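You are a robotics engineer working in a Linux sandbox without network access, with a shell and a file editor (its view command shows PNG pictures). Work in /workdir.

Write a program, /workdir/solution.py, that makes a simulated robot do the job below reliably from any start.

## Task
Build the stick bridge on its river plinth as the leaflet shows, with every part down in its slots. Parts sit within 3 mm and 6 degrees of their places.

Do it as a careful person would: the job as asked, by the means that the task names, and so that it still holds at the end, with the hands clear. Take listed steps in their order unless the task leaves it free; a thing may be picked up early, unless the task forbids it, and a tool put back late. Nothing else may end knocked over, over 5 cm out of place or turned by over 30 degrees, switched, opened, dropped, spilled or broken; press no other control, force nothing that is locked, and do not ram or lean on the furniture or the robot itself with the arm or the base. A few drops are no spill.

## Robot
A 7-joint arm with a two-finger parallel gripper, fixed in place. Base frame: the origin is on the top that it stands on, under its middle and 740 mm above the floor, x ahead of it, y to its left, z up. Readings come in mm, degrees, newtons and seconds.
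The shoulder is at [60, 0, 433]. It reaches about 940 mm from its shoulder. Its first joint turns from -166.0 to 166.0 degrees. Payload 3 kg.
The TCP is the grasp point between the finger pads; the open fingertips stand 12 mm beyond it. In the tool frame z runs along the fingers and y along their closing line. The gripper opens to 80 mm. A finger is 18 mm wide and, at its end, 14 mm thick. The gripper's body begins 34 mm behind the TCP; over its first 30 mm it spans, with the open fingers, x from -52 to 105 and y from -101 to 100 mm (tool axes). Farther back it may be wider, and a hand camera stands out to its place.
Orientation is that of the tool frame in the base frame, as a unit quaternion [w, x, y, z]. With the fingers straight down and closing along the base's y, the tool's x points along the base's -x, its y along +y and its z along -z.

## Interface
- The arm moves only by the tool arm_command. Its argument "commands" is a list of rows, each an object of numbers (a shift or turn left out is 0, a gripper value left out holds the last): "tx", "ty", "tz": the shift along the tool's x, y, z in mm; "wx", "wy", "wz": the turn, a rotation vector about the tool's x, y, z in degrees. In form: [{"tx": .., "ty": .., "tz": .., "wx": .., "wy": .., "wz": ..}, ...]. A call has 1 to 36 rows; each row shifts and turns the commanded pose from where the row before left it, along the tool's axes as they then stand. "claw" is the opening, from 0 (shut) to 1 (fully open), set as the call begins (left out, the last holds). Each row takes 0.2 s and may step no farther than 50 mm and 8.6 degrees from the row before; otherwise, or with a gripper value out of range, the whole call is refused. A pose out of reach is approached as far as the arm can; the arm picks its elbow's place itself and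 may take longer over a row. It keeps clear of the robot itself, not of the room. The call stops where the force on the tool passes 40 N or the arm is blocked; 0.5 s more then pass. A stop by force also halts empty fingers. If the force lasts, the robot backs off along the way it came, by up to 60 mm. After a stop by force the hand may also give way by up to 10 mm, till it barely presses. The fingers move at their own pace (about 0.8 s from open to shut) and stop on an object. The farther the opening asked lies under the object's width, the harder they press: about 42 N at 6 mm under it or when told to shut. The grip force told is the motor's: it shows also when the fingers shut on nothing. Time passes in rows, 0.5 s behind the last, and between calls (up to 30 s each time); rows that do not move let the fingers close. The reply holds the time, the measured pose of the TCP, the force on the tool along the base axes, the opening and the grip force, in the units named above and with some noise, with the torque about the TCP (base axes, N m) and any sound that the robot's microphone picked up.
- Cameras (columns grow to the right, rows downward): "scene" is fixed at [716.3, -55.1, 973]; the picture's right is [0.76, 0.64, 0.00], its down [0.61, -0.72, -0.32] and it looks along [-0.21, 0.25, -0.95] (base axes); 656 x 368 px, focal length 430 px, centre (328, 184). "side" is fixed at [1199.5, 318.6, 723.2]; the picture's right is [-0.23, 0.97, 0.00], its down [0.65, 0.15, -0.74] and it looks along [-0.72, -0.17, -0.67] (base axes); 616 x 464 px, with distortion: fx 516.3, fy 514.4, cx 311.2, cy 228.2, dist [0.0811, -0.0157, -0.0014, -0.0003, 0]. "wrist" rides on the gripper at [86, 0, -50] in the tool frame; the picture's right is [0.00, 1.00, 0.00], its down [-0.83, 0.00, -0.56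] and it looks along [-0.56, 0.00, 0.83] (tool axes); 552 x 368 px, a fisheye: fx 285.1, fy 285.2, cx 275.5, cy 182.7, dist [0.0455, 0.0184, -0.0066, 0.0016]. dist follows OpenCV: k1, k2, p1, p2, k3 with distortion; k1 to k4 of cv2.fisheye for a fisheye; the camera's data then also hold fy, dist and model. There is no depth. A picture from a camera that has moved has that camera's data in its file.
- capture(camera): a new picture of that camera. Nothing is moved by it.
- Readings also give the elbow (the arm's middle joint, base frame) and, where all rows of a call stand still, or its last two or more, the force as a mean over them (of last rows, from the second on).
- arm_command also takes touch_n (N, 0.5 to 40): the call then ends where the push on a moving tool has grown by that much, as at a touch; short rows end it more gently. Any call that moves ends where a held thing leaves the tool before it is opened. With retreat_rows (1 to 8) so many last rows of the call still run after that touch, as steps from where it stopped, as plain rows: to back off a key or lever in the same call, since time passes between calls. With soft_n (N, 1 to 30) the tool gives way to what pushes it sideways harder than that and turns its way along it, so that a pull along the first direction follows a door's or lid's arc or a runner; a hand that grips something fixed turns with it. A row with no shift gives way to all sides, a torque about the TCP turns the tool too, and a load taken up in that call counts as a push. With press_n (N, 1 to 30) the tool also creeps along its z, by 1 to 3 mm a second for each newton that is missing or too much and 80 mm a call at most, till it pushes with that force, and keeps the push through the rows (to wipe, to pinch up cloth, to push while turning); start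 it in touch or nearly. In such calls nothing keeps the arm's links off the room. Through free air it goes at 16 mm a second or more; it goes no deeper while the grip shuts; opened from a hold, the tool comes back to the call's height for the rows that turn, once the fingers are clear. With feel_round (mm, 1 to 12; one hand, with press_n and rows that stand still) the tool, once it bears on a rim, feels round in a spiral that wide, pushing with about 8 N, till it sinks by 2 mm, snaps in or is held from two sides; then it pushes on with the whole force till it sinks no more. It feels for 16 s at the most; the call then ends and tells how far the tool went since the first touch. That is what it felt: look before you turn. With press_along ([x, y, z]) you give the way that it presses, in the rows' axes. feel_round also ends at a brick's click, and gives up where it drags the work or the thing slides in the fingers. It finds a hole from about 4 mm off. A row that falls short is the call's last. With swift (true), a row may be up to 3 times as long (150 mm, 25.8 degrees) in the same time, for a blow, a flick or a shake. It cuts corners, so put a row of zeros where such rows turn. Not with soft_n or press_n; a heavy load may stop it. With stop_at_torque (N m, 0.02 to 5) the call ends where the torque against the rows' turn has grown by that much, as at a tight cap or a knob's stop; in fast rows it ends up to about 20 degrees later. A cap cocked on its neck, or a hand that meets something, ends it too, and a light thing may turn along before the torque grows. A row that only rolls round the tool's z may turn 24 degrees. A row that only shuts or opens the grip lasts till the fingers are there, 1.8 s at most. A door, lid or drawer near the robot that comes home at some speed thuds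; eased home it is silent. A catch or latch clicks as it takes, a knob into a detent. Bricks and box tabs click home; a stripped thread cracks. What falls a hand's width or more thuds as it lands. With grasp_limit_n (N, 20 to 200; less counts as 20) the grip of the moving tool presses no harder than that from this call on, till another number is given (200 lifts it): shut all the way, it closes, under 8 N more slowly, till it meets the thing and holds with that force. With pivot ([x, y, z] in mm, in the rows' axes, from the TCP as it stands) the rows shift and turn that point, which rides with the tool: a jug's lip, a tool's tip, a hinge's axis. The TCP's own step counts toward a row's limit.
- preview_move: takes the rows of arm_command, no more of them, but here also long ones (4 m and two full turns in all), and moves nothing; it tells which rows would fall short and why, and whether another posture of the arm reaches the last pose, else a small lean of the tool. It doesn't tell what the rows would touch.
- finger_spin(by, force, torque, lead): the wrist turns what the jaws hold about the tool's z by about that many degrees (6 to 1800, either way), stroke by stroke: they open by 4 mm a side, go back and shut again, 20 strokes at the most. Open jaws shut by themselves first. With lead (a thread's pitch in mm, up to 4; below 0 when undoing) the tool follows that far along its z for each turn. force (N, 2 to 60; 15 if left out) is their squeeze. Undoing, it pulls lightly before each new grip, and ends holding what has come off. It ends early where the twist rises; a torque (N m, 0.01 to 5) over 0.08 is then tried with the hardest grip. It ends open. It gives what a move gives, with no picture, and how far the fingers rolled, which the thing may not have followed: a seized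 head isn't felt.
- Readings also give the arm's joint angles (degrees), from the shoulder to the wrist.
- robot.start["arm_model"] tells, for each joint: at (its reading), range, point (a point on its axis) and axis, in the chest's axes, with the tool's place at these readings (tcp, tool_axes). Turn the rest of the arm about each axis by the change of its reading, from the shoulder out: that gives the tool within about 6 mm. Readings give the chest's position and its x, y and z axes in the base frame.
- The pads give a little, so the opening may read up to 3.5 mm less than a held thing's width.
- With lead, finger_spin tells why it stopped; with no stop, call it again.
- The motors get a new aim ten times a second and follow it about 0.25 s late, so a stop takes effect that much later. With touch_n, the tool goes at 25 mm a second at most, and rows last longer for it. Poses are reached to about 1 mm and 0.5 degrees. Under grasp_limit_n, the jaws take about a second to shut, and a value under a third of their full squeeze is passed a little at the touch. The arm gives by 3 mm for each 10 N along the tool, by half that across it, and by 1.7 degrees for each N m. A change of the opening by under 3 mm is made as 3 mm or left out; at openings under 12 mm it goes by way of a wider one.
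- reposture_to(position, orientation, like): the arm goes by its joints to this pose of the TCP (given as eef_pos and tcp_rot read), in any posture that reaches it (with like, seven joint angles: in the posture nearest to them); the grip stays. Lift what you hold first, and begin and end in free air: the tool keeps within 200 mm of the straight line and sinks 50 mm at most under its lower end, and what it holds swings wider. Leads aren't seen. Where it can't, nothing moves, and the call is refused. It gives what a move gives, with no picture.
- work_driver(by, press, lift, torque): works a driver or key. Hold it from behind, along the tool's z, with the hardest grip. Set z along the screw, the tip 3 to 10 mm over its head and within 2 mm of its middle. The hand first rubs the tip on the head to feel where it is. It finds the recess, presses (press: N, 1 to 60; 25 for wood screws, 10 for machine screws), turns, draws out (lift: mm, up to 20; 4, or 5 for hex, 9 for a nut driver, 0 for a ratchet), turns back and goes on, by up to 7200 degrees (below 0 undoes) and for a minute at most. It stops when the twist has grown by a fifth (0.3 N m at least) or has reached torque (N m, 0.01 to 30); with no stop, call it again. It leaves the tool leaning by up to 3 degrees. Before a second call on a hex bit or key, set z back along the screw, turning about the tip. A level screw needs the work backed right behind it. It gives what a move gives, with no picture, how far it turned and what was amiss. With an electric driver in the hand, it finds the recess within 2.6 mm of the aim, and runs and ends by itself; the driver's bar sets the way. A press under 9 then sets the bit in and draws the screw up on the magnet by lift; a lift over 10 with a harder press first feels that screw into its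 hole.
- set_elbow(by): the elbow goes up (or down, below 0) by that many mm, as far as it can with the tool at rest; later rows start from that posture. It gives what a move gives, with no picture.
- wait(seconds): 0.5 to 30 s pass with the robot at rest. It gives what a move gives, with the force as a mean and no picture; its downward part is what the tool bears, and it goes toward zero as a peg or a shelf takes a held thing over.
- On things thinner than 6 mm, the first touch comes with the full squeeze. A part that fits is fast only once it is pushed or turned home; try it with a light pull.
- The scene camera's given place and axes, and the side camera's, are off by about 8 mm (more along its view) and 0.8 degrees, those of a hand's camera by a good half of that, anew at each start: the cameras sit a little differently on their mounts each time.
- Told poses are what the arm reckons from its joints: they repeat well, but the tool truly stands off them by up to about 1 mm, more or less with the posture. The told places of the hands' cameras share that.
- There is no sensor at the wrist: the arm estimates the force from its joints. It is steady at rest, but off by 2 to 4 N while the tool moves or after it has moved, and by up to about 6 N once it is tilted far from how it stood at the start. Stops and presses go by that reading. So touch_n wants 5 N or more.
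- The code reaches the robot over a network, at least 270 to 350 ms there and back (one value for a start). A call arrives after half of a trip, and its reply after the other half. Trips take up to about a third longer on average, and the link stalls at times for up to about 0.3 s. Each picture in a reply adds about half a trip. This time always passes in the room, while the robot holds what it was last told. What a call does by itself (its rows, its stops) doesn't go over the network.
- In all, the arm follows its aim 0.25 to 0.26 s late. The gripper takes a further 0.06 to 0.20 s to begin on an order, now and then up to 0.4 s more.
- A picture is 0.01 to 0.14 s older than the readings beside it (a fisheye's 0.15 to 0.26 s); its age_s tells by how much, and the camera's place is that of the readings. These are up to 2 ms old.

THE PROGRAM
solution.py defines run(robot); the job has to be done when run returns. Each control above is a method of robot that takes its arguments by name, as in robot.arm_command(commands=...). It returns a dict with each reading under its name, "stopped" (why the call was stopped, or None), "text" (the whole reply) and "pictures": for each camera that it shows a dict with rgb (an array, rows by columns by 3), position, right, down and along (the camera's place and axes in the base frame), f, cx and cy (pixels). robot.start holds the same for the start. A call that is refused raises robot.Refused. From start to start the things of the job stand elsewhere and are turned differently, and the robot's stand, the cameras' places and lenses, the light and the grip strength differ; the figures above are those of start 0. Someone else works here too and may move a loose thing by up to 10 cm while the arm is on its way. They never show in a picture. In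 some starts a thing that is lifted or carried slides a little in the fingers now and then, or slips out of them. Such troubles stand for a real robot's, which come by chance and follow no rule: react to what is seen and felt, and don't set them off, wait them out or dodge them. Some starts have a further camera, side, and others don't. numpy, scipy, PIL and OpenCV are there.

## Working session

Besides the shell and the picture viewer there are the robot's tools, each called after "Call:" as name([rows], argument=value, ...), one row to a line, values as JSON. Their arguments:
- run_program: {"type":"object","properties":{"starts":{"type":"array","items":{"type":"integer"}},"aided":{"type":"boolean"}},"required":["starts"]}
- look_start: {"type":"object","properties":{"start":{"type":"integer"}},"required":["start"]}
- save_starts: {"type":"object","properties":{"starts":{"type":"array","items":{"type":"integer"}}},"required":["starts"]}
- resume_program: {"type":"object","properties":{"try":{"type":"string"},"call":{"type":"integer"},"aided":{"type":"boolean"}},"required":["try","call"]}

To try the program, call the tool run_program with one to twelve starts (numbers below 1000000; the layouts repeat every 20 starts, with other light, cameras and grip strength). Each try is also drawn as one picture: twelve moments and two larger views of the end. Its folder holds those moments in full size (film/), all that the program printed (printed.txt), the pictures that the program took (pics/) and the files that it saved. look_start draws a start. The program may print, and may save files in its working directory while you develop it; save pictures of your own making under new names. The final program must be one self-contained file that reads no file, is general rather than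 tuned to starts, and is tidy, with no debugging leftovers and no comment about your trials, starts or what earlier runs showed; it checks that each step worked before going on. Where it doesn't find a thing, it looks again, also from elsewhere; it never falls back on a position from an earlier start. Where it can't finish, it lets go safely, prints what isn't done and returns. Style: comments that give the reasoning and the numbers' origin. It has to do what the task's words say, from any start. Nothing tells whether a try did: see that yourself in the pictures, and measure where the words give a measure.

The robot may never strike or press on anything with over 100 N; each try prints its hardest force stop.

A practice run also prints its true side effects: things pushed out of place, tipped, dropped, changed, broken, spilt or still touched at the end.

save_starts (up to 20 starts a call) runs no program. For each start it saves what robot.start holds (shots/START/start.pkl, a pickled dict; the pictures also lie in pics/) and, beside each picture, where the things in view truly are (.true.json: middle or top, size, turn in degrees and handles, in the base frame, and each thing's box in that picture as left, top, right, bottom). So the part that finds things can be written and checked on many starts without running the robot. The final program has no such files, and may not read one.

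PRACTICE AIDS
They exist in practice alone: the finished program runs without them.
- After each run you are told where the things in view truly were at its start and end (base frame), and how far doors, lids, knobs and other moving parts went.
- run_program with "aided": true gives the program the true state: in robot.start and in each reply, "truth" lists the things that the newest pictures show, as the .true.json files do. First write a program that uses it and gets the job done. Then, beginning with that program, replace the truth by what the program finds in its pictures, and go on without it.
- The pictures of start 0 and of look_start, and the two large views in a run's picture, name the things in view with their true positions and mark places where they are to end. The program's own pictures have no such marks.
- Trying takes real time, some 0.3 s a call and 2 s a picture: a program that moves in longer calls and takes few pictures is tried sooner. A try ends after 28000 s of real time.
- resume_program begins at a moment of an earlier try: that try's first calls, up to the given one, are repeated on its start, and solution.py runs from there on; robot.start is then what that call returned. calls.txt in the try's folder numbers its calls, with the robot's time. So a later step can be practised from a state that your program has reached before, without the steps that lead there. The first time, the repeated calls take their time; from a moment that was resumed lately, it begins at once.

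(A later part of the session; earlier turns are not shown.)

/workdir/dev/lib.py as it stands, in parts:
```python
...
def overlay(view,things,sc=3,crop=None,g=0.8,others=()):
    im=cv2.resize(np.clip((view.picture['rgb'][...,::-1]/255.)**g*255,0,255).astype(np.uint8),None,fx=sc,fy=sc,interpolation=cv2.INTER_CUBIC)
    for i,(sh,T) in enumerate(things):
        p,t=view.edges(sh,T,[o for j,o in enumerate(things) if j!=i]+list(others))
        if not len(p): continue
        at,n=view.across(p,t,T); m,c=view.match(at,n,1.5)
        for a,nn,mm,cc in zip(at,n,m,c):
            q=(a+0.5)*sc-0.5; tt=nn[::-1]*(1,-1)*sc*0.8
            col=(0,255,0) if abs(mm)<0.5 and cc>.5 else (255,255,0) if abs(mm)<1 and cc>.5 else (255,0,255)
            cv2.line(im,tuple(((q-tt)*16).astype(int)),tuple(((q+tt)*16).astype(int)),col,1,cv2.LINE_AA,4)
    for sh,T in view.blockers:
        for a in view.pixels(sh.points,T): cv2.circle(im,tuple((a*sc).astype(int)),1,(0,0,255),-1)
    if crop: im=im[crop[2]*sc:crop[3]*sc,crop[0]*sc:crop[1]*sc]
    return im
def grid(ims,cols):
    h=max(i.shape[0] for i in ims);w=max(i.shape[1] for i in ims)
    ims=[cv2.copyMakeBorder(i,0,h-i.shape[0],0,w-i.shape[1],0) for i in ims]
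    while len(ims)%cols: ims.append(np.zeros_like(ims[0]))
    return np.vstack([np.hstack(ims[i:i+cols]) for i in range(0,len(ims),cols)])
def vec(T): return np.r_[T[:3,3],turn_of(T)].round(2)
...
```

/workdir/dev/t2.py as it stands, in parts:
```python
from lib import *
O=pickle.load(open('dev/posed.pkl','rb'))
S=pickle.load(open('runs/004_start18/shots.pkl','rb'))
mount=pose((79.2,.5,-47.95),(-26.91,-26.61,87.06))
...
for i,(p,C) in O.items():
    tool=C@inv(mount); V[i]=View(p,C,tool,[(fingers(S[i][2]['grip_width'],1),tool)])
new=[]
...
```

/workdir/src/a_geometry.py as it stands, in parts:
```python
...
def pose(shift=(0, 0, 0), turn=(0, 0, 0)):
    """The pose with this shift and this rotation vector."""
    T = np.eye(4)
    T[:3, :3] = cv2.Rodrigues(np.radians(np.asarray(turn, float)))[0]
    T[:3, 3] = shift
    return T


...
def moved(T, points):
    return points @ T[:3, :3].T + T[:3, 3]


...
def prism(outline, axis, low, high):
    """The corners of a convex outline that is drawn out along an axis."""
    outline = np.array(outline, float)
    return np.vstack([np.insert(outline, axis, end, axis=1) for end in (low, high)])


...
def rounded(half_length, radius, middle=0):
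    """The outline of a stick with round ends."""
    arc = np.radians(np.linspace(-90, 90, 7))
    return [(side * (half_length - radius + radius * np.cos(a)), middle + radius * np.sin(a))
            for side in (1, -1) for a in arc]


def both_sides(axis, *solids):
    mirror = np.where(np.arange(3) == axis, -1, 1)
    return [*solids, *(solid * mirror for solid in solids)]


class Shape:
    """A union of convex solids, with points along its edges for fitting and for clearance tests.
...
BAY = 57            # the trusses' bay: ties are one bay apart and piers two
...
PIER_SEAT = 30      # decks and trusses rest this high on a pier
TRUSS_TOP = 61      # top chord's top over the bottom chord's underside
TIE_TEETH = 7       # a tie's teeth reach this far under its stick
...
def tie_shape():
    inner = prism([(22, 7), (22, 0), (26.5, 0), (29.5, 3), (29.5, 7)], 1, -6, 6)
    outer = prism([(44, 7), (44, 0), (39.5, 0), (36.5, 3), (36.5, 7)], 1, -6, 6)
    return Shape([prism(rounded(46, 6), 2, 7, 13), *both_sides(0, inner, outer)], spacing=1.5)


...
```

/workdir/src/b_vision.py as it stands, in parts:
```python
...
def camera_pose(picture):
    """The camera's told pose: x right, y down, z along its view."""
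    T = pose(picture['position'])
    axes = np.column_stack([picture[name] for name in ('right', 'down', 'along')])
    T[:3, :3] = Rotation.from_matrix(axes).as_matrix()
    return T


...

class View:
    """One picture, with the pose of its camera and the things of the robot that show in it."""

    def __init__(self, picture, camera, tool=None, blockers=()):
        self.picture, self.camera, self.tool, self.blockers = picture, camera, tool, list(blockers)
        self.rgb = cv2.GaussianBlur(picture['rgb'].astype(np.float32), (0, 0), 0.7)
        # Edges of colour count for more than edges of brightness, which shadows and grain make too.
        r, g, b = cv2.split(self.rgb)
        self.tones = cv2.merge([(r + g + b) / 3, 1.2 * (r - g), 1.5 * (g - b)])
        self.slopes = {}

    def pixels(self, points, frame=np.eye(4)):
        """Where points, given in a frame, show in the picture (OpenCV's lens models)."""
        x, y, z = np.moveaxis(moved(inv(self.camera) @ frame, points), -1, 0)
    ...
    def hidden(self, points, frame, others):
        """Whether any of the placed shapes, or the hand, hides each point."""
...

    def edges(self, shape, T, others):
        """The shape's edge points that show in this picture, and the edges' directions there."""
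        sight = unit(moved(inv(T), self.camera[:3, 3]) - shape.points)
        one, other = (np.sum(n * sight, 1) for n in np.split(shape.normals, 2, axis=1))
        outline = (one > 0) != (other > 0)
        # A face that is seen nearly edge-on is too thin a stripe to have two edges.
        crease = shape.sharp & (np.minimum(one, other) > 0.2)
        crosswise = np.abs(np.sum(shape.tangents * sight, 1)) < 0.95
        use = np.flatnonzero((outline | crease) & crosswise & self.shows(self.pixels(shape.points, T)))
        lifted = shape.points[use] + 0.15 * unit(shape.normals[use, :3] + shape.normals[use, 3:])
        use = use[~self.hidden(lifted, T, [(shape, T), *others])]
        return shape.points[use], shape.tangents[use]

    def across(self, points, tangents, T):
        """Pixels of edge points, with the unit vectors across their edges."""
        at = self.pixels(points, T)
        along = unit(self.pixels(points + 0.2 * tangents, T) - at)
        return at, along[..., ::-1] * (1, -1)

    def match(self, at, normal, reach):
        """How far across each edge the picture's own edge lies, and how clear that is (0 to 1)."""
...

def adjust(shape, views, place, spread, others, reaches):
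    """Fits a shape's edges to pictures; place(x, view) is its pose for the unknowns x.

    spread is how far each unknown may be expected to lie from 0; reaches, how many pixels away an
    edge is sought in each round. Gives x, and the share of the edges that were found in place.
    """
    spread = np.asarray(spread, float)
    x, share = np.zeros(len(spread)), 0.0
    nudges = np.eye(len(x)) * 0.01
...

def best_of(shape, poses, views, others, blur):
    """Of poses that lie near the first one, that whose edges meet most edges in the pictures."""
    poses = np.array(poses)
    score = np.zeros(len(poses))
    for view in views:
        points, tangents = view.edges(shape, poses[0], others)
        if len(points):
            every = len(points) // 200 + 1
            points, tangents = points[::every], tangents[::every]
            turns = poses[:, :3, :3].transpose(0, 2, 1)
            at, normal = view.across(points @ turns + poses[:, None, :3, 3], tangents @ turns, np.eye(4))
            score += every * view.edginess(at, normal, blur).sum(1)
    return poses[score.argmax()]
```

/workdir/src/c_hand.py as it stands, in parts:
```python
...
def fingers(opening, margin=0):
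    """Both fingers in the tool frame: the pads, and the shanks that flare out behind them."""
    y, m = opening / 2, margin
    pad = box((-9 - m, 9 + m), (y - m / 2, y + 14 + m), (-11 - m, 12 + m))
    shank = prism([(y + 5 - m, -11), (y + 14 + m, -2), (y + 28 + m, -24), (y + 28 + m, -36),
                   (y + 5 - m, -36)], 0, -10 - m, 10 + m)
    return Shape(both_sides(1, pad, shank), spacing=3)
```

View /workdir/pics/a.png

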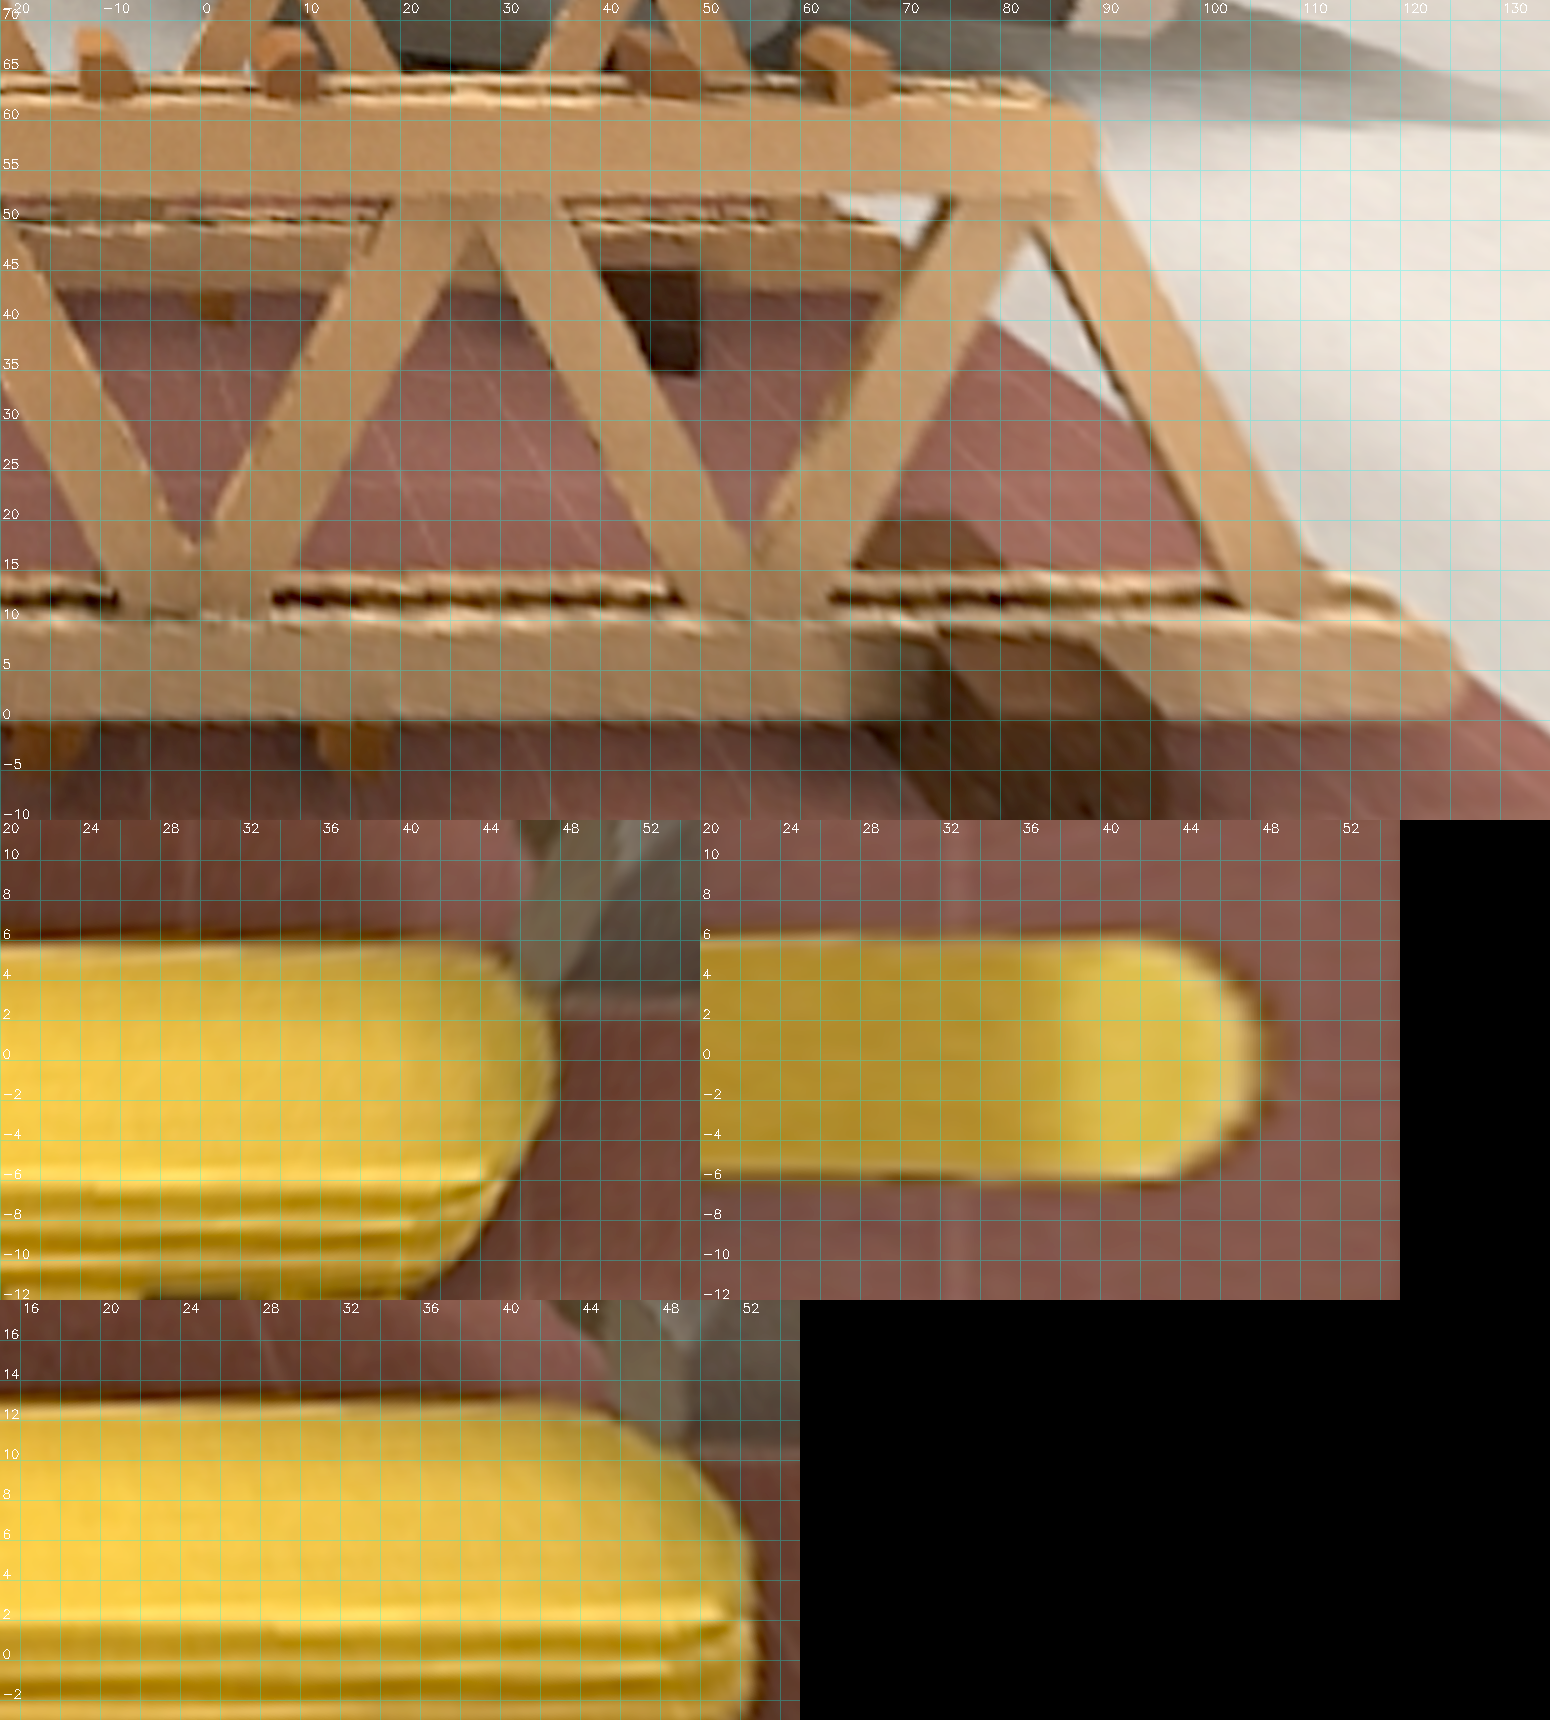

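```bash
cd /workdir && cat > dev/t4.py <<'E'
from lib import *
O=pickle.load(open('dev/posed.pkl','rb'))
S=pickle.load(open('runs/004_start18/shots.pkl','rb'))
mount=pose((79.2,.5,-47.95),(-26.91,-26.61,87.06))
B=pose((520,-156,0))
K=[('plinth',0,45,19,0)]+[('pier',x,-85,19,0) for x in(-120,0,120)]+[('deck',218,y,27,90) for y in(-72,72)]+[('truss',x,5,27,90) for x in(-215,-280)]+[('tie',x,y,19,90) for x,y in((292,-65),(292,65),(342,0))]
things=[(SHAPES[k],B@pose((x,y,z),(0,0,a))) for k,x,y,z,a in K]
V={}
for i,(p,C) in O.items():
    tool=C@inv(mount); V[i]=View(p,C,tool,[(fingers(S[i][2]['grip_width'],1),tool)])
def test(sh,js):
    out=[]
    for j in js:
        T=things[j][1];oth=things[:j]+things[j+1:]
        T1,q=fit(sh,T,list(V.values()),oth,[3]*6)
        ms=[]
        for v in V.values():
            p,t=v.edges(sh,T1,oth)
            if len(p): 
                m,c=v.match(*v.across(p,t,T1),1.5); ms+=list(np.minimum(abs(m[c>.5]),1.5))
        out.append((vec(inv(T)@T1)[:3],round(q,3),round(float(np.mean(ms)),3)))
    return out
def truss(top,h,lt,bw,lug=(6.7,12,67),z0=None):
    r=h/2
    chords = [prism(rounded(127, r, r), 1, -3, 3), prism(rounded(lt, r, top-r), 1, -3, 3)]
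    braces = [prism([(foot - bw, r), (foot + bw, r), (head + bw, top-r), (head - bw, top-r)], 1, -1, 1)
              for foot, head in BAY * np.array([(0, 0.5), (1, 0.5), (1, 1.5), (2, 1.5)])]
    a,b,c=lug
    lugs = [prism([(x + side * u, z) for u, z in ((a, top), (a, c-2), (a+2, c), (b, c),(b, top))], 1, -3, 3) for x, side in ((0, 1), (BAY, -1), (BAY, 1))]
    hanging = prism([(12, 0), (12, -3), (15, -6), (18, -6), (18, 0)], 1, -3, 3)
    return Shape([*chords, *both_sides(0, *braces, *lugs, hanging)])
for a in [(61,8,89.5,4.5),(62,9,90,4.5),(62,9.5,90,4.5),(62,10,90,4.5),(62.5,9.5,90,4.5),(61.5,9,90,4.5),(62,9,91,4.5),(62,9,90,5),(62,9,90,4.2),(62,9,90,4.5,(7,12,67)),(62,9,90,4.5,(6.5,12.5,67)),(62,9,90,4.5,(7,13,67)),(62,9,90,4.5,(6.5,11.5,67))]:
    print(a,test(truss(*a),(6,7)))
def tie(L,o=44,i=22):
    inner = prism([(i, 7), (i, 0), (26.5, 0), (29.5, 3), (29.5, 7)], 1, -6, 6)
    outer = prism([(o, 7), (o, 0), (39.5, 0), (36.5, 3), (36.5, 7)], 1, -6, 6)
    return Shape([prism(rounded(L, 6), 2, 7, 13), *both_sides(0, inner, outer)], spacing=1.5)
for a in [(46,),(47,),(47.5,),(48,),(48.5,),(48,44.5,21.5),(48,43.5,22.5)]: print(a,test(tie(*a),(9,10)))
def deck(L,Lr,w=25,wr=25,h=6):
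    return Shape([box((-L, L), (-w, w), (h, 8)), *both_sides(1, box((-Lr, Lr), (16, wr), (0, h)))])
for a in [(55,55),(55,54),(54.8,55),(55,55,25,24),(55,55,25,24.5),(55,55,25,25,5.5),(54.8,54.8,24.8,24.8)]: print(a,test(deck(*a),(4,5)))
E
python3 dev/t4.py
```

```text
(61, 8, 89.5, 4.5) [(array([0.03, 0.04, 0.32]), np.float32(0.767), 0.545), (array([-0.  ,  0.18,  0.34]), np.float32(0.82), 0.507)]
(62, 9, 90, 4.5) [(array([ 0.03,  0.28, -0.2 ]), np.float32(0.851), 0.437), (array([ 0.03,  0.24, -0.2 ]), np.float32(0.867), 0.418)]
(62, 9.5, 90, 4.5) [(array([ 0.02,  0.02, -0.05]), np.float32(0.853), 0.454), (array([-0.01,  0.05,  0.  ]), np.float32(0.846), 0.449)]
(62, 10, 90, 4.5) [(array([-0.05, -0.15,  0.27]), np.float32(0.79), 0.532), (array([-0.01, -0.2 ,  0.24]), np.float32(0.82), 0.521)]
(62.5, 9.5, 90, 4.5) [(array([ 0.03,  0.16, -0.31]), np.float32(0.86), 0.456), (array([ 0.01,  0.22, -0.34]), np.float32(0.851), 0.455)]
(61.5, 9, 90, 4.5) [(array([0.01, 0.08, 0.06]), np.float32(0.857), 0.418), (array([0.02, 0.06, 0.08]), np.float32(0.868), 0.415)]
(62, 9, 91, 4.5) [(array([ 0.03,  0.29, -0.2 ]), np.float32(0.848), 0.438), (array([ 0.04,  0.25, -0.21]), np.float32(0.86), 0.429)]
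(62, 9, 90, 5) [(array([-0.  ,  0.35, -0.24]), np.float32(0.84), 0.474), (array([ 0.13,  0.28, -0.26]), np.float32(0.865), 0.453)]
(62, 9, 90, 4.2) [(array([ 0.08,  0.32, -0.24]), np.float32(0.819), 0.494), (array([ 0.03,  0.25, -0.24]), np.float32(0.85), 0.471)]
(62, 9, 90, 4.5, (7, 12, 67)) [(array([ 0.03,  0.27, -0.19]), np.float32(0.849), 0.441), (array([ 0.03,  0.24, -0.2 ]), np.float32(0.864), 0.423)]
(62, 9, 90, 4.5, (6.5, 12.5, 67)) [(array([ 0.04,  0.29, -0.21]), np.float32(0.842), 0.448), (array([ 0.03,  0.24, -0.2 ]), np.float32(0.862), 0.425)]
(62, 9, 90, 4.5, (7, 13, 67)) [(array([ 0.04,  0.27, -0.19]), np.float32(0.837), 0.456), (array([ 0.03,  0.24, -0.19]), np.float32(0.855), 0.436)]
(62, 9, 90, 4.5, (6.5, 11.5, 67)) [(array([ 0.04,  0.28, -0.2 ]), np.float32(0.848), 0.444), (array([ 0.04,  0.24, -0.21]), np.float32(0.865), 0.422)]
(46,) [(array([-0.  , -0.17, -0.07]), np.float32(0.886), 0.435), (array([-0.1 , -0.13, -0.11]), np.float32(0.842), 0.465)]
(47,) [(array([ 0.01, -0.14, -0.07]), np.float32(0.907), 0.423), (array([-0.12, -0.12, -0.12]), np.float32(0.861), 0.461)]
(47.5,) [(array([-0.  , -0.13, -0.07]), np.float32(0.928), 0.393), (array([-0.1 , -0.12, -0.13]), np.float32(0.894), 0.427)]
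(48,) [(array([-0.  , -0.15, -0.11]), np.float32(0.94), 0.369), (array([-0.12, -0.1 , -0.13]), np.float32(0.891), 0.414)]
(48.5,) [(array([ 0.03, -0.19, -0.12]), np.float32(0.92), 0.399), (array([-0.13, -0.09, -0.14]), np.float32(0.86), 0.455)]
(48, 44.5, 21.5) [(array([ 0.01, -0.16, -0.12]), np.float32(0.889), 0.419), (array([-0.2 , -0.03, -0.12]), np.float32(0.844), 0.463)]
(48, 43.5, 22.5) [(array([-0.02, -0.14, -0.14]), np.float32(0.913), 0.396), (array([-0.16, -0.08, -0.14]), np.float32(0.878), 0.433)]
(55, 55) [(array([-0.29, -0.03,  0.14]), np.float32(0.902), 0.372), (array([ 0.32, -0.17, -0.12]), np.float32(0.893), 0.344)]
(55, 54) [(array([-0.32, -0.05,  0.12]), np.float32(0.895), 0.375), (array([ 0.21, -0.17, -0.11]), np.float32(0.882), 0.364)]
(54.8, 55) [(array([-0.16, -0.03,  0.14]), np.float32(0.889), 0.365), (array([ 0.12, -0.17, -0.11]), np.float32(0.882), 0.342)]
(55, 55, 25, 24) [(array([-0.29, -0.02,  0.13]), np.float32(0.815), 0.513), (array([ 0.3 , -0.27, -0.33]), np.float32(0.781), 0.517)]
(55, 55, 25, 24.5) [(array([-0.29, -0.03,  0.13]), np.float32(0.821), 0.488), (array([ 0.3 , -0.3 , -0.29]), np.float32(0.816), 0.46)]
(55, 55, 25, 25, 5.5) [(array([-0.27, -0.04,  0.1 ]), np.float32(0.88), 0.396), (array([ 0.3 , -0.17, -0.11]), np.float32(0.879), 0.358)]
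(54.8, 54.8, 24.8, 24.8) [(array([-0.18,  0.1 ,  0.35]), np.float32(0.854), 0.457), (array([ 0.15, -0.41, -0.22]), np.float32(0.864), 0.373)]
```

```bash
cd /workdir && python3 - <<'E'
import cv2,numpy as np
ims=[cv2.imread(f'pics/{n}.png') for n in ('hand0side','hand90side','hand0scene','hand90scene')]
print([i.shape for i in ims])
E
cat runs/004_start18/calls.txt | sed -n 1,12p; tail -5 runs/005_start3/printed.txt | cut -c1-600
```

```text
[(464, 616, 3), (464, 616, 3), (368, 656, 3), (368, 656, 3)]
1 2.2 s arm_command
2 5.4 s arm_command
3 6.7 s wait
4 7.0 s capture
5 11.1 s arm_command
6 12.4 s wait
7 12.7 s capture
8 16.1 s arm_command
9 17.4 s wait
10 17.7 s capture
11 20.8 s arm_command
12 22.1 s wait
(674, 475, 33, 180, 20) every row is in reach
(674, 475, 33, 180, 30) every row is in reach
(674, 475, 33, 180, 40) every row is in reach
(674, 475, 33, 0, -20) every row is in reach
(674, 475, 33, 0, -10) every row is in reach
```

```bash
cd /workdir && python3 - <<'E'
import re
s=open('src/a_geometry.py').read()
s=s.replace("TRUSS_TOP = 61      #","TRUSS_TOP = 61.5    #")
old=s[s.index("    chords = [prism(rounded(127"):s.index("    hanging = prism")]
new='''    top = TRUSS_TOP
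    chords = [prism(rounded(127, 4.5, 4.5), 1, -3, 3), prism(rounded(90, 4.5, top - 4.5), 1, -3, 3)]
    braces = [prism([(foot - 4.6, 4.5), (foot + 4.6, 4.5), (head + 4.6, top - 4.5),
                     (head - 4.6, top - 4.5)], 1, -1, 1)
              for foot, head in BAY * np.array([(0, 0.5), (1, 0.5), (1, 1.5), (2, 1.5)])]
    lug = (6.7, top), (6.7, 65), (8.7, 67), (12, 67), (12, top)
    lugs = [prism([(x + side * u, z) for u, z in lug], 1, -3, 3)
            for x, side in ((0, 1), (BAY, -1), (BAY, 1))]
'''
s=s.replace(old,new).replace("rounded(46, 6)","rounded(48, 6)")
open('src/a_geometry.py','w').write(s)
E
python3 - <<'E'
import sys; sys.path.insert(0,'/workdir/dev')
import os; os.chdir('/workdir')
from lib import *
# colour statistics of true things over all starts and cameras
import collections
st=collections.defaultdict(list)
for n in range(20):
    if n in(5,17): continue
    s=pickle.load(open(f'shots/{n}/start.pkl','rb'))
    for cam,p in s['pictures'].items():
        rgb=cv2.GaussianBlur(p['rgb'].astype(np.float32),(0,0),0.7); L=np.log(rgb+12)
        rg=L[...,0]-L[...,1]; gb=L[...,1]-L[...,2]
        m=(rg>0.35)&(gb<0.3)
        b=(rg<-0.12)&(gb<0.05)
        g=(rg<-0.05)&(gb>0.25)
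        y=(gb>0.75)&(rg<0.35)
        f=lambda m:(int(m.sum()),np.round([np.median(rg[m]),np.median(gb[m]),np.median(rgb[m].mean(1))],2).tolist()) if m.sum()>30 else None
        print(n,cam,'board',f(m),'blue',f(b),'green',f(g),'yel',f(y))
E
```

```text
0 scene board (21735, [0.5299999713897705, 0.2199999988079071, 79.2699966430664]) blue (3450, [-0.25999999046325684, -0.10000000149011612, 127.16000366210938]) green (582, [-0.1599999964237213, 0.5799999833106995, 106.13999938964844]) yel (736, [0.23999999463558197, 0.9399999976158142, 164.2899932861328])
0 wrist board (21669, [0.5099999904632568, 0.20999999344348907, 95.22000122070312]) blue (4765, [-0.33000001311302185, -0.12999999523162842, 142.99000549316406]) green (1000, [-0.18000000715255737, 0.5699999928474426, 127.30000305175781]) yel (234, [0.25, 1.0099999904632568, 139.80999755859375])
0 side board (28337, [0.5099999904632568, 0.20000000298023224, 88.56999969482422]) blue (4212, [-0.3199999928474426, -0.12999999523162842, 133.72000122070312]) green (843, [-0.17000000178813934, 0.550000011920929, 115.69000244140625]) yel (1518, [0.15000000596046448, 0.8700000047683716, 181.91000366210938])
1 scene board (18066, [0.5, 0.1899999976158142, 84.70999908447266]) blue (2981, [-0.20000000298023224, -0.10000000149011612, 138.4499969482422]) green (553, [-0.1599999964237213, 0.5400000214576721, 104.22000122070312]) yel (668, [0.2800000011920929, 1.0099999904632568, 142.00999450683594])
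1 wrist board (25148, [0.5099999904632568, 0.1899999976158142, 92.25]) blue (9239, [-0.2199999988079071, -0.10000000149011612, 150.66000366210938]) green (1915, [-0.18000000715255737, 0.550000011920929, 111.91000366210938]) yel (356, [0.28999999165534973, 0.8700000047683716, 133.77000427246094])
1 side board (23367, [0.5299999713897705, 0.20999999344348907, 94.62000274658203]) blue (3670, [-0.28999999165534973, -0.10999999940395355, 131.50999450683594]) green (615, [-0.1599999964237213, 0.5699999928474426, 117.41000366210938]) yel (555, [0.30000001192092896, 1.0499999523162842, 142.55999755859375])
2 scene board (20105, [0.5, 0.20999999344348907, 88.55000305175781]) blue (3160, [-0.27000001072883606, -0.10999999940395355, 147.47999572753906]) green (572, [-0.18000000715255737, 0.550000011920929, 117.9000015258789]) yel (218, [0.14000000059604645, 0.7799999713897705, 180.5])
2 wrist board (24993, [0.5, 0.20000000298023224, 124.22000122070312]) blue (6904, [-0.33000001311302185, -0.12999999523162842, 188.77000427246094]) green (1287, [-0.1899999976158142, 0.550000011920929, 151.77000427246094]) yel (264, [0.23999999463558197, 0.9800000190734863, 148.17999267578125])
2 side board (16380, [0.550000011920929, 0.23000000417232513, 112.66999816894531]) blue (2841, [-0.27000001072883606, -0.09000000357627869, 168.8300018310547]) green (5003, [-0.1599999964237213, 0.3700000047683716, 55.68000030517578]) yel (249, [0.25999999046325684, 0.800000011920929, 130.4199981689453])
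3 scene board (20611, [0.47999998927116394, 0.1899999976158142, 108.98999786376953]) blue (3232, [-0.25999999046325684, -0.11999999731779099, 181.02999877929688]) green (613, [-0.1899999976158142, 0.5400000214576721, 143.75999450683594]) yel (513, [0.07000000029802322, 0.8399999737739563, 189.11000061035156])
3 wrist board (15401, [0.5299999713897705, 0.20999999344348907, 95.88999938964844]) blue (8090, [-0.23000000417232513, -0.10000000149011612, 151.07000732421875]) green (1257, [-0.1599999964237213, 0.5699999928474426, 126.31999969482422]) yel (226, [0.3100000023841858, 0.8199999928474426, 141.89999389648438])
3 side board (24706, [0.5, 0.20999999344348907, 99.29000091552734]) blue (4015, [-0.33000001311302185, -0.12999999523162842, 150.63999938964844]) green (749, [-0.18000000715255737, 0.550000011920929, 129.5500030517578]) yel (498, [0.20999999344348907, 0.8899999856948853, 146.97999572753906])
4 scene board (19442, [0.5099999904632568, 0.1899999976158142, 64.30000305175781]) blue (2004, [-0.14000000059604645, -0.07999999821186066, 126.4000015258789]) green (761, [-0.18000000715255737, 0.550000011920929, 71.19000244140625]) yel (840, [0.23999999463558197, 0.9800000190734863, 142.32000732421875])
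4 wrist board (34750, [0.44999998807907104, 0.1599999964237213, 95.26000213623047]) blue (11394, [-0.3400000035762787, -0.1599999964237213, 141.50999450683594]) green (832, [-0.23999999463558197, 0.5199999809265137, 137.75]) yel (643, [0.23999999463558197, 1.1100000143051147, 114.25])
4 side board (38926, [0.5099999904632568, 0.20000000298023224, 92.76000213623047]) blue (6197, [-0.30000001192092896, -0.12999999523162842, 125.70999908447266]) green (1687, [-0.15000000596046448, 0.5400000214576721, 85.30999755859375]) yel (676, [0.25, 0.8100000023841858, 142.14999389648438])
6 scene board (19990, [0.44999998807907104, 0.1599999964237213, 80.4000015258789]) blue (3142, [-0.23999999463558197, -0.12999999523162842, 148.10000610351562]) green (690, [-0.20999999344348907, 0.5099999904632568, 109.63999938964844]) yel (588, [0.18000000715255737, 0.9200000166893005, 169.42999267578125])
6 wrist board (33070, [0.46000000834465027, 0.18000000715255737, 86.12000274658203]) blue (3288, [-0.36000001430511475, -0.1599999964237213, 163.63999938964844]) green (734, [-0.2199999988079071, 0.5299999713897705, 139.4499969482422]) yel (270, [0.25, 0.9800000190734863, 116.33999633789062])
6 side board (26168, [0.47999998927116394, 0.17000000178813934, 95.22000122070312]) blue (4087, [-0.3400000035762787, -0.1599999964237213, 148.22000122070312]) green (930, [-0.18000000715255737, 0.5099999904632568, 126.02999877929688]) yel (1269, [0.09000000357627869, 0.8500000238418579, 189.11000061035156])
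7 scene board (17266, [0.5199999809265137, 0.20000000298023224, 88.2699966430664]) blue (669, [-0.14000000059604645, -0.07999999821186066, 161.33999633789062]) green (418, [-0.1599999964237213, 0.5400000214576721, 117.91999816894531]) yel (486, [0.23999999463558197, 0.9599999785423279, 162.25999450683594])
7 wrist board (15159, [0.5099999904632568, 0.2199999988079071, 85.11000061035156]) blue (6579, [-0.23999999463558197, -0.09000000357627869, 141.66000366210938]) green (753, [-0.17000000178813934, 0.5699999928474426, 112.25]) yel (293, [0.3100000023841858, 0.8600000143051147, 114.1500015258789])
7 side board (26135, [0.44999998807907104, 0.15000000596046448, 88.62000274658203]) blue (4907, [-0.36000001430511475, -0.18000000715255737, 142.77999877929688]) green (1047, [-0.2199999988079071, 0.5, 117.66000366210938]) yel (1102, [0.18000000715255737, 0.9300000071525574, 161.89999389648438])
8 scene board (19783, [0.47999998927116394, 0.18000000715255737, 82.41000366210938]) blue (3084, [-0.2800000011920929, -0.12999999523162842, 124.91999816894531]) green (572, [-0.1899999976158142, 0.5400000214576721, 102.68000030517578]) yel (582, [0.25999999046325684, 1.059999942779541, 133.17999267578125])
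8 wrist board (31149, [0.49000000953674316, 0.20000000298023224, 84.69000244140625]) blue (15776, [-0.23999999463558197, -0.09000000357627869, 140.11000061035156]) green (2812, [-0.1899999976158142, 0.5699999928474426, 98.2699966430664]) yel (583, [0.27000001072883606, 0.9200000166893005, 121.94000244140625])
8 side board (20169, [0.49000000953674316, 0.20999999344348907, 91.33000183105469]) blue (3501, [-0.3499999940395355, -0.12999999523162842, 127.75]) green (636, [-0.18000000715255737, 0.5600000023841858, 109.83999633789062]) yel (575, [0.27000001072883606, 1.090000033378601, 126.7300033569336])
9 scene board (25238, [0.47999998927116394, 0.1899999976158142, 99.18000030517578]) blue (3891, [-0.28999999165534973, -0.12999999523162842, 158.60000610351562]) green (738, [-0.20000000298023224, 0.5400000214576721, 129.75]) yel (741, [0.07000000029802322, 0.8399999737739563, 190.55999755859375])
9 wrist board (41649, [0.5099999904632568, 0.18000000715255737, 101.88999938964844]) blue (5987, [-0.1599999964237213, -0.09000000357627869, 188.00999450683594]) green (2097, [-0.18000000715255737, 0.5299999713897705, 139.07000732421875]) yel (1287, [0.15000000596046448, 0.9200000166893005, 168.63999938964844])
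9 side board (34158, [0.5299999713897705, 0.18000000715255737, 94.12999725341797]) blue (4886, [-0.3100000023841858, -0.1599999964237213, 140.9600067138672]) green (887, [-0.1599999964237213, 0.5299999713897705, 121.88999938964844]) yel (420, [0.27000001072883606, 0.9200000166893005, 133.85000610351562])
10 scene board (16537, [0.49000000953674316, 0.20999999344348907, 92.81999969482422]) blue (2553, [-0.2800000011920929, -0.10999999940395355, 149.3300018310547]) green (428, [-0.18000000715255737, 0.5600000023841858, 120.80000305175781]) yel (531, [0.20999999344348907, 0.8999999761581421, 159.49000549316406])
10 wrist board (19466, [0.47999998927116394, 0.18000000715255737, 89.6500015258789]) blue (10001, [-0.25999999046325684, -0.11999999731779099, 149.42999267578125]) green (1472, [-0.20000000298023224, 0.5299999713897705, 113.04000091552734]) yel (178, [0.27000001072883606, 0.8299999833106995, 135.1300048828125])
10 side board (34298, [0.49000000953674316, 0.20999999344348907, 86.36000061035156]) blue (5955, [-0.3199999928474426, -0.11999999731779099, 137.57000732421875]) green (1230, [-0.20000000298023224, 0.5699999928474426, 114.41999816894531]) yel (1384, [0.18000000715255737, 0.8799999952316284, 161.58999633789062])
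11 scene board (26017, [0.5099999904632568, 0.18000000715255737, 93.66999816894531]) blue (3773, [-0.27000001072883606, -0.14000000059604645, 151.82000732421875]) green (715, [-0.18000000715255737, 0.5299999713897705, 124.69000244140625]) yel (268, [0.27000001072883606, 0.7799999713897705, 150.92999267578125])
11 wrist board (45450, [0.5, 0.2199999988079071, 93.95999908447266]) blue (7531, [-0.25, -0.09000000357627869, 155.66000366210938]) green (2418, [-0.20000000298023224, 0.5699999928474426, 130.42999267578125]) yel (565, [0.25999999046325684, 1.0800000429153442, 121.8499984741211])
11 side board (31278, [0.5199999809265137, 0.1899999976158142, 99.75]) blue (4632, [-0.3100000023841858, -0.12999999523162842, 150.33999633789062]) green (4723, [-0.1899999976158142, 0.3400000035762787, 50.709999084472656]) yel (436, [0.27000001072883606, 0.8399999737739563, 126.80999755859375])
12 scene board (23263, [0.5, 0.20000000298023224, 91.63999938964844]) blue (3505, [-0.27000001072883606, -0.11999999731779099, 150.17999267578125]) green (701, [-0.1899999976158142, 0.550000011920929, 120.61000061035156]) yel (446, [0.14000000059604645, 0.8100000023841858, 184.4499969482422])
12 wrist board (39662, [0.47999998927116394, 0.1899999976158142, 93.95999908447266]) blue (6907, [-0.2800000011920929, -0.10999999940395355, 155.72000122070312]) green (1958, [-0.20999999344348907, 0.550000011920929, 125.81999969482422]) yel (542, [0.23999999463558197, 1.0399999618530273, 116.38999938964844])
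12 side board (23757, [0.49000000953674316, 0.23999999463558197, 99.05000305175781]) blue (3855, [-0.3499999940395355, -0.09000000357627869, 148.69000244140625]) green (955, [-0.1599999964237213, 0.5799999833106995, 128.63999938964844]) yel (1044, [0.1899999976158142, 0.8399999737739563, 144.22000122070312])
13 scene board (18210, [0.5099999904632568, 0.23999999463558197, 74.6500015258789]) blue (3174, [-0.2199999988079071, -0.05999999865889549, 105.55999755859375]) green (562, [-0.1599999964237213, 0.6100000143051147, 82.5]) yel (601, [0.3100000023841858, 1.1399999856948853, 105.76000213623047])
13 wrist board (29141, [0.47999998927116394, 0.20999999344348907, 82.93000030517578]) blue (13042, [-0.23000000417232513, -0.07000000029802322, 134.44000244140625]) green (2507, [-0.20000000298023224, 0.5799999833106995, 86.20999908447266]) yel (436, [0.27000001072883606, 0.9200000166893005, 119.2300033569336])
13 side board (34430, [0.46000000834465027, 0.17000000178813934, 98.70999908447266]) blue (5601, [-0.3499999940395355, -0.15000000596046448, 131.1999969482422]) green (2117, [-0.20000000298023224, 0.4699999988079071, 84.25]) yel (1009, [0.25999999046325684, 1.090000033378601, 117.79000091552734])
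14 scene board (22070, [0.47999998927116394, 0.20000000298023224, 93.01000213623047]) blue (3271, [-0.15000000596046448, -0.05999999865889549, 178.75999450683594]) green (684, [-0.1899999976158142, 0.5400000214576721, 123.20999908447266]) yel (306, [0.10999999940395355, 0.800000011920929, 189.67999267578125])
14 wrist board (13104, [0.5099999904632568, 0.20999999344348907, 101.1500015258789]) blue (5124, [-0.23999999463558197, -0.09000000357627869, 161.5500030517578]) green (1039, [-0.18000000715255737, 0.5600000023841858, 134.77000427246094]) yel (260, [0.2199999988079071, 0.9599999785423279, 136.4499969482422])
14 side board (31731, [0.49000000953674316, 0.1899999976158142, 88.2300033569336]) blue (4732, [-0.33000001311302185, -0.15000000596046448, 132.6699981689453]) green (957, [-0.1899999976158142, 0.5400000214576721, 113.47000122070312]) yel (556, [0.25, 0.8799999952316284, 130.52999877929688])
15 scene board (20267, [0.49000000953674316, 0.1899999976158142, 96.73999786376953]) blue (3074, [-0.25, -0.10999999940395355, 161.25]) green (592, [-0.1899999976158142, 0.5400000214576721, 127.6500015258789]) yel (582, [0.07000000029802322, 0.8100000023841858, 192.49000549316406])
15 wrist board (17602, [0.5099999904632568, 0.20999999344348907, 95.33000183105469]) blue (4494, [-0.20000000298023224, -0.07000000029802322, 161.82000732421875]) green (1251, [-0.18000000715255737, 0.5600000023841858, 124.05999755859375]) yel None
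15 side board (33465, [0.4699999988079071, 0.20000000298023224, 98.7699966430664]) blue (5632, [-0.36000001430511475, -0.14000000059604645, 146.67999267578125]) green (1219, [-0.20000000298023224, 0.5400000214576721, 126.44000244140625]) yel (592, [0.23000000417232513, 0.9200000166893005, 121.97000122070312])
16 scene board (26251, [0.47999998927116394, 0.1899999976158142, 102.69999694824219]) blue (4435, [-0.2800000011920929, -0.11999999731779099, 168.97999572753906]) green (916, [-0.20000000298023224, 0.5400000214576721, 119.08000183105469]) yel (106, [0.25999999046325684, 0.8100000023841858, 158.1300048828125])
16 wrist board (22526, [0.5099999904632568, 0.20999999344348907, 102.16000366210938]) blue None green None yel None
16 side board (18896, [0.5, 0.20999999344348907, 90.22000122070312]) blue (3184, [-0.33000001311302185, -0.12999999523162842, 140.25]) green (1639, [-0.18000000715255737, 0.36000001430511475, 53.95000076293945]) yel (294, [0.25999999046325684, 0.8999999761581421, 96.66999816894531])
18 scene board (16790, [0.44999998807907104, 0.12999999523162842, 103.87999725341797]) blue (2566, [-0.2800000011920929, -0.17000000178813934, 178.27999877929688]) green (552, [-0.1899999976158142, 0.46000000834465027, 139.3699951171875]) yel None
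18 wrist board (25683, [0.49000000953674316, 0.1599999964237213, 115.9800033569336]) blue (10751, [-0.2199999988079071, -0.10999999940395355, 195.3300018310547]) green (1455, [-0.1899999976158142, 0.5199999809265137, 154.69000244140625]) yel (663, [0.27000001072883606, 0.8999999761581421, 129.8300018310547])
18 side board (26085, [0.4699999988079071, 0.14000000059604645, 114.51000213623047]) blue (3827, [-0.36000001430511475, -0.18000000715255737, 168.60000610351562]) green (921, [-0.18000000715255737, 0.4699999988079071, 141.64999389648438]) yel (394, [0.23999999463558197, 0.9399999976158142, 113.05999755859375])
19 scene board (19766, [0.47999998927116394, 0.20000000298023224, 90.23999786376953]) blue (3021, [-0.30000001192092896, -0.11999999731779099, 145.1300048828125]) green (566, [-0.20000000298023224, 0.550000011920929, 118.62999725341797]) yel (391, [0.12999999523162842, 0.8199999928474426, 180.8000030517578])
19 wrist board (29985, [0.5, 0.20999999344348907, 104.9000015258789]) blue (6419, [-0.23999999463558197, -0.07999999821186066, 164.30999755859375]) green (1293, [-0.18000000715255737, 0.5699999928474426, 138.1199951171875]) yel (344, [0.23000000417232513, 0.9399999976158142, 144.08999633789062])
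19 side board (25173, [0.5099999904632568, 0.23000000417232513, 87.5199966430664]) blue (3759, [-0.3100000023841858, -0.10999999940395355, 134.77000427246094]) green (786, [-0.1599999964237213, 0.5699999928474426, 116.68000030517578]) yel (985, [0.18000000715255737, 0.8199999928474426, 152.47000122070312])
```

```bash
cd /workdir && python3 - <<'E'
s=open('src/b_vision.py').read()
old=s[s.index("def adjust("):s.index("def best_of(")]
new='''def adjust(group, views, place, spread, others, reaches):
    """Fits the edges of a rigid group of placed shapes to pictures.

    place(x, view) is the motion of the group for the unknowns x; spread, how far each unknown may
    be expected to lie from 0; reaches, how many pixels away an edge is sought in each round.
    Gives x, and the share of the edges that were found in place.
    """
    spread = np.asarray(spread, float)
    x, share = np.zeros(len(spread)), 0.0
    nudges = np.eye(len(x)) * 0.01
    for reach in reaches:
        slopes, misses, clears = [], [], []
        for view in views:
            motion, nudged = place(x, view), [place(x + d, view) for d in nudges]
            placed = [(shape, motion @ T) for shape, T in group]
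            for shape, T in group:
                points, tangents = view.edges(shape, motion @ T, [*placed, *others])
                if len(points):
                    at, normal = view.across(points, tangents, motion @ T)
                    miss, clear = view.match(at, normal, reach)
                    slopes.append(np.column_stack(
                        [np.sum((view.pixels(points, M @ T) - at) * normal, 1) / 0.01 for M in nudged]))
                    misses.append(miss)
                    clears.append(clear)
        if sum(map(len, misses)) < 20:
            return x, 0.0
        slope, miss, clear = map(np.concatenate, (slopes, misses, clears))
        step = np.zeros(len(x))
        for scale in np.geomspace(reach, max(reach / 4, 0.5), 5):    # sheds wrong matches by degrees
            weight = clear / (1 + ((miss - slope @ step) / scale) ** 2) ** 2
            step = np.linalg.solve(slope.T @ (weight[:, None] * slope) + np.diag(spread ** -2),
                                   slope.T @ (weight * miss) - x / spread ** 2)
        x = x + step
        share = np.mean(clear * (np.abs(miss - slope @ step) < 1))
    return x, share


def fit_group(group, frame, views, others, spread, reaches=(4, 3, 2, 1.5)):
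    """The motion that fits a group; spread is for shifts and turns along the frame's axes."""
    back = inv(frame)

    def place(x, view=None):
        return frame @ pose(x[:3], x[3:]) @ back

    x, share = adjust(group, views, place, spread, others, reaches)
    return place(x), share


def fit(shape, T, views, others, spread, reaches=(4, 3, 2, 1.5)):
    """A shape's pose near T; spread is for shifts and turns about its middle along the base axes."""
    motion, share = fit_group([(shape, T)], pose(moved(T, shape.middle)), views, others, spread, reaches)
    return motion @ T, share


'''
s=s.replace(old,new)
s=s.replace('''        use = use[~self.hidden(lifted, T, [(shape, T), *others])]''','''        use = use[~self.hidden(lifted, T, placed)]''')
s=s.replace('''    def edges(self, shape, T, others):
        """The shape's edge points that show in this picture, and the edges' directions there."""''','''    def edges(self, shape, T, placed):
        """A shape's edge points that no placed shape hides, and the edges' directions there."""''')
s=s.replace("points, tangents = view.edges(shape, poses[0], others)","points, tangents = view.edges(shape, poses[0], [(shape, poses[0]), *others])")
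s=s.replace('''        self.slopes = {}

''','''        self.slopes = {}
        self.colours = colours(self.rgb)

''',1)
s=s.replace('''class View:''','''def ramp(value, low, high):
    return np.clip((value - low) / (high - low), 0, 1)


def colours(rgb):
    """How surely each pixel shows each of the kit's materials (0 to 1).

    Ratios of the channels hardly change with the light. In the logarithms of red/green and
    green/blue, grey is near (0.05, 0.05), the board (0.5, 0.2), the woods (0.1, 0.3) to (0.55, 0.85)
    and the ties (0.2, 0.9); only the plinth's blue and green have less red than green.
    """
    r, g, b = cv2.split(np.log(rgb + 12))
    red, yellow = r - g, g - b
    paint = ramp(-red, 0.03, 0.1)
    wood = ramp(yellow - red / 3, 0.11, 0.18) * (1 - paint)
    return {'paint': paint, 'wood': wood, 'yellow': ramp(yellow - 1.5 * red, 0.25, 0.45) * wood,
            'board': ramp(red, 0.25, 0.35) * (1 - wood)}


class View:''')
open('src/b_vision.py','w').write(s)
s=open('dev/lib.py').read()
s=s.replace("p,t=view.edges(sh,T,[o for j,o in enumerate(things) if j!=i]+list(others))","p,t=view.edges(sh,T,list(things)+list(others))")
open('dev/lib.py','w').write(s)
E
cat > dev/t5.py <<'E'
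from lib import *
ims=[]
P=[pickle.load(open(f'shots/{n}/start.pkl','rb'))['pictures'][c] for n,c in((4,'scene'),(7,'scene'),(9,'wrist'),(13,'wrist'))]
S=pickle.load(open('runs/003_start18/shots.pkl','rb'))
print([s[0] for s in S])
P+=[S[i][1]['pictures']['wrist'] for i in (0,3) if 'wrist' in S[i][1]['pictures']]
for p in P:
    v=View(p,camera_pose(p)); c=v.colours
    m=np.dstack([c['paint']+c['wood']*(1-c['yellow']),c['wood'],c['board']*0.5+c['wood']])*255
    ims+=[p['rgb'][...,::-1],np.clip(m,0,255).astype(np.uint8)]
cv2.imwrite('pics/a.png',grid(ims,4)[::1,::1])
E
python3 dev/t5.py
```

```text
['over', 'plinth', 'leaf0', 'leaf1', 'leaf2', 'plinth', 'pier', 'pier', 'pier', 'deck', 'tie', 'tie', 'truss', 'truss']
```

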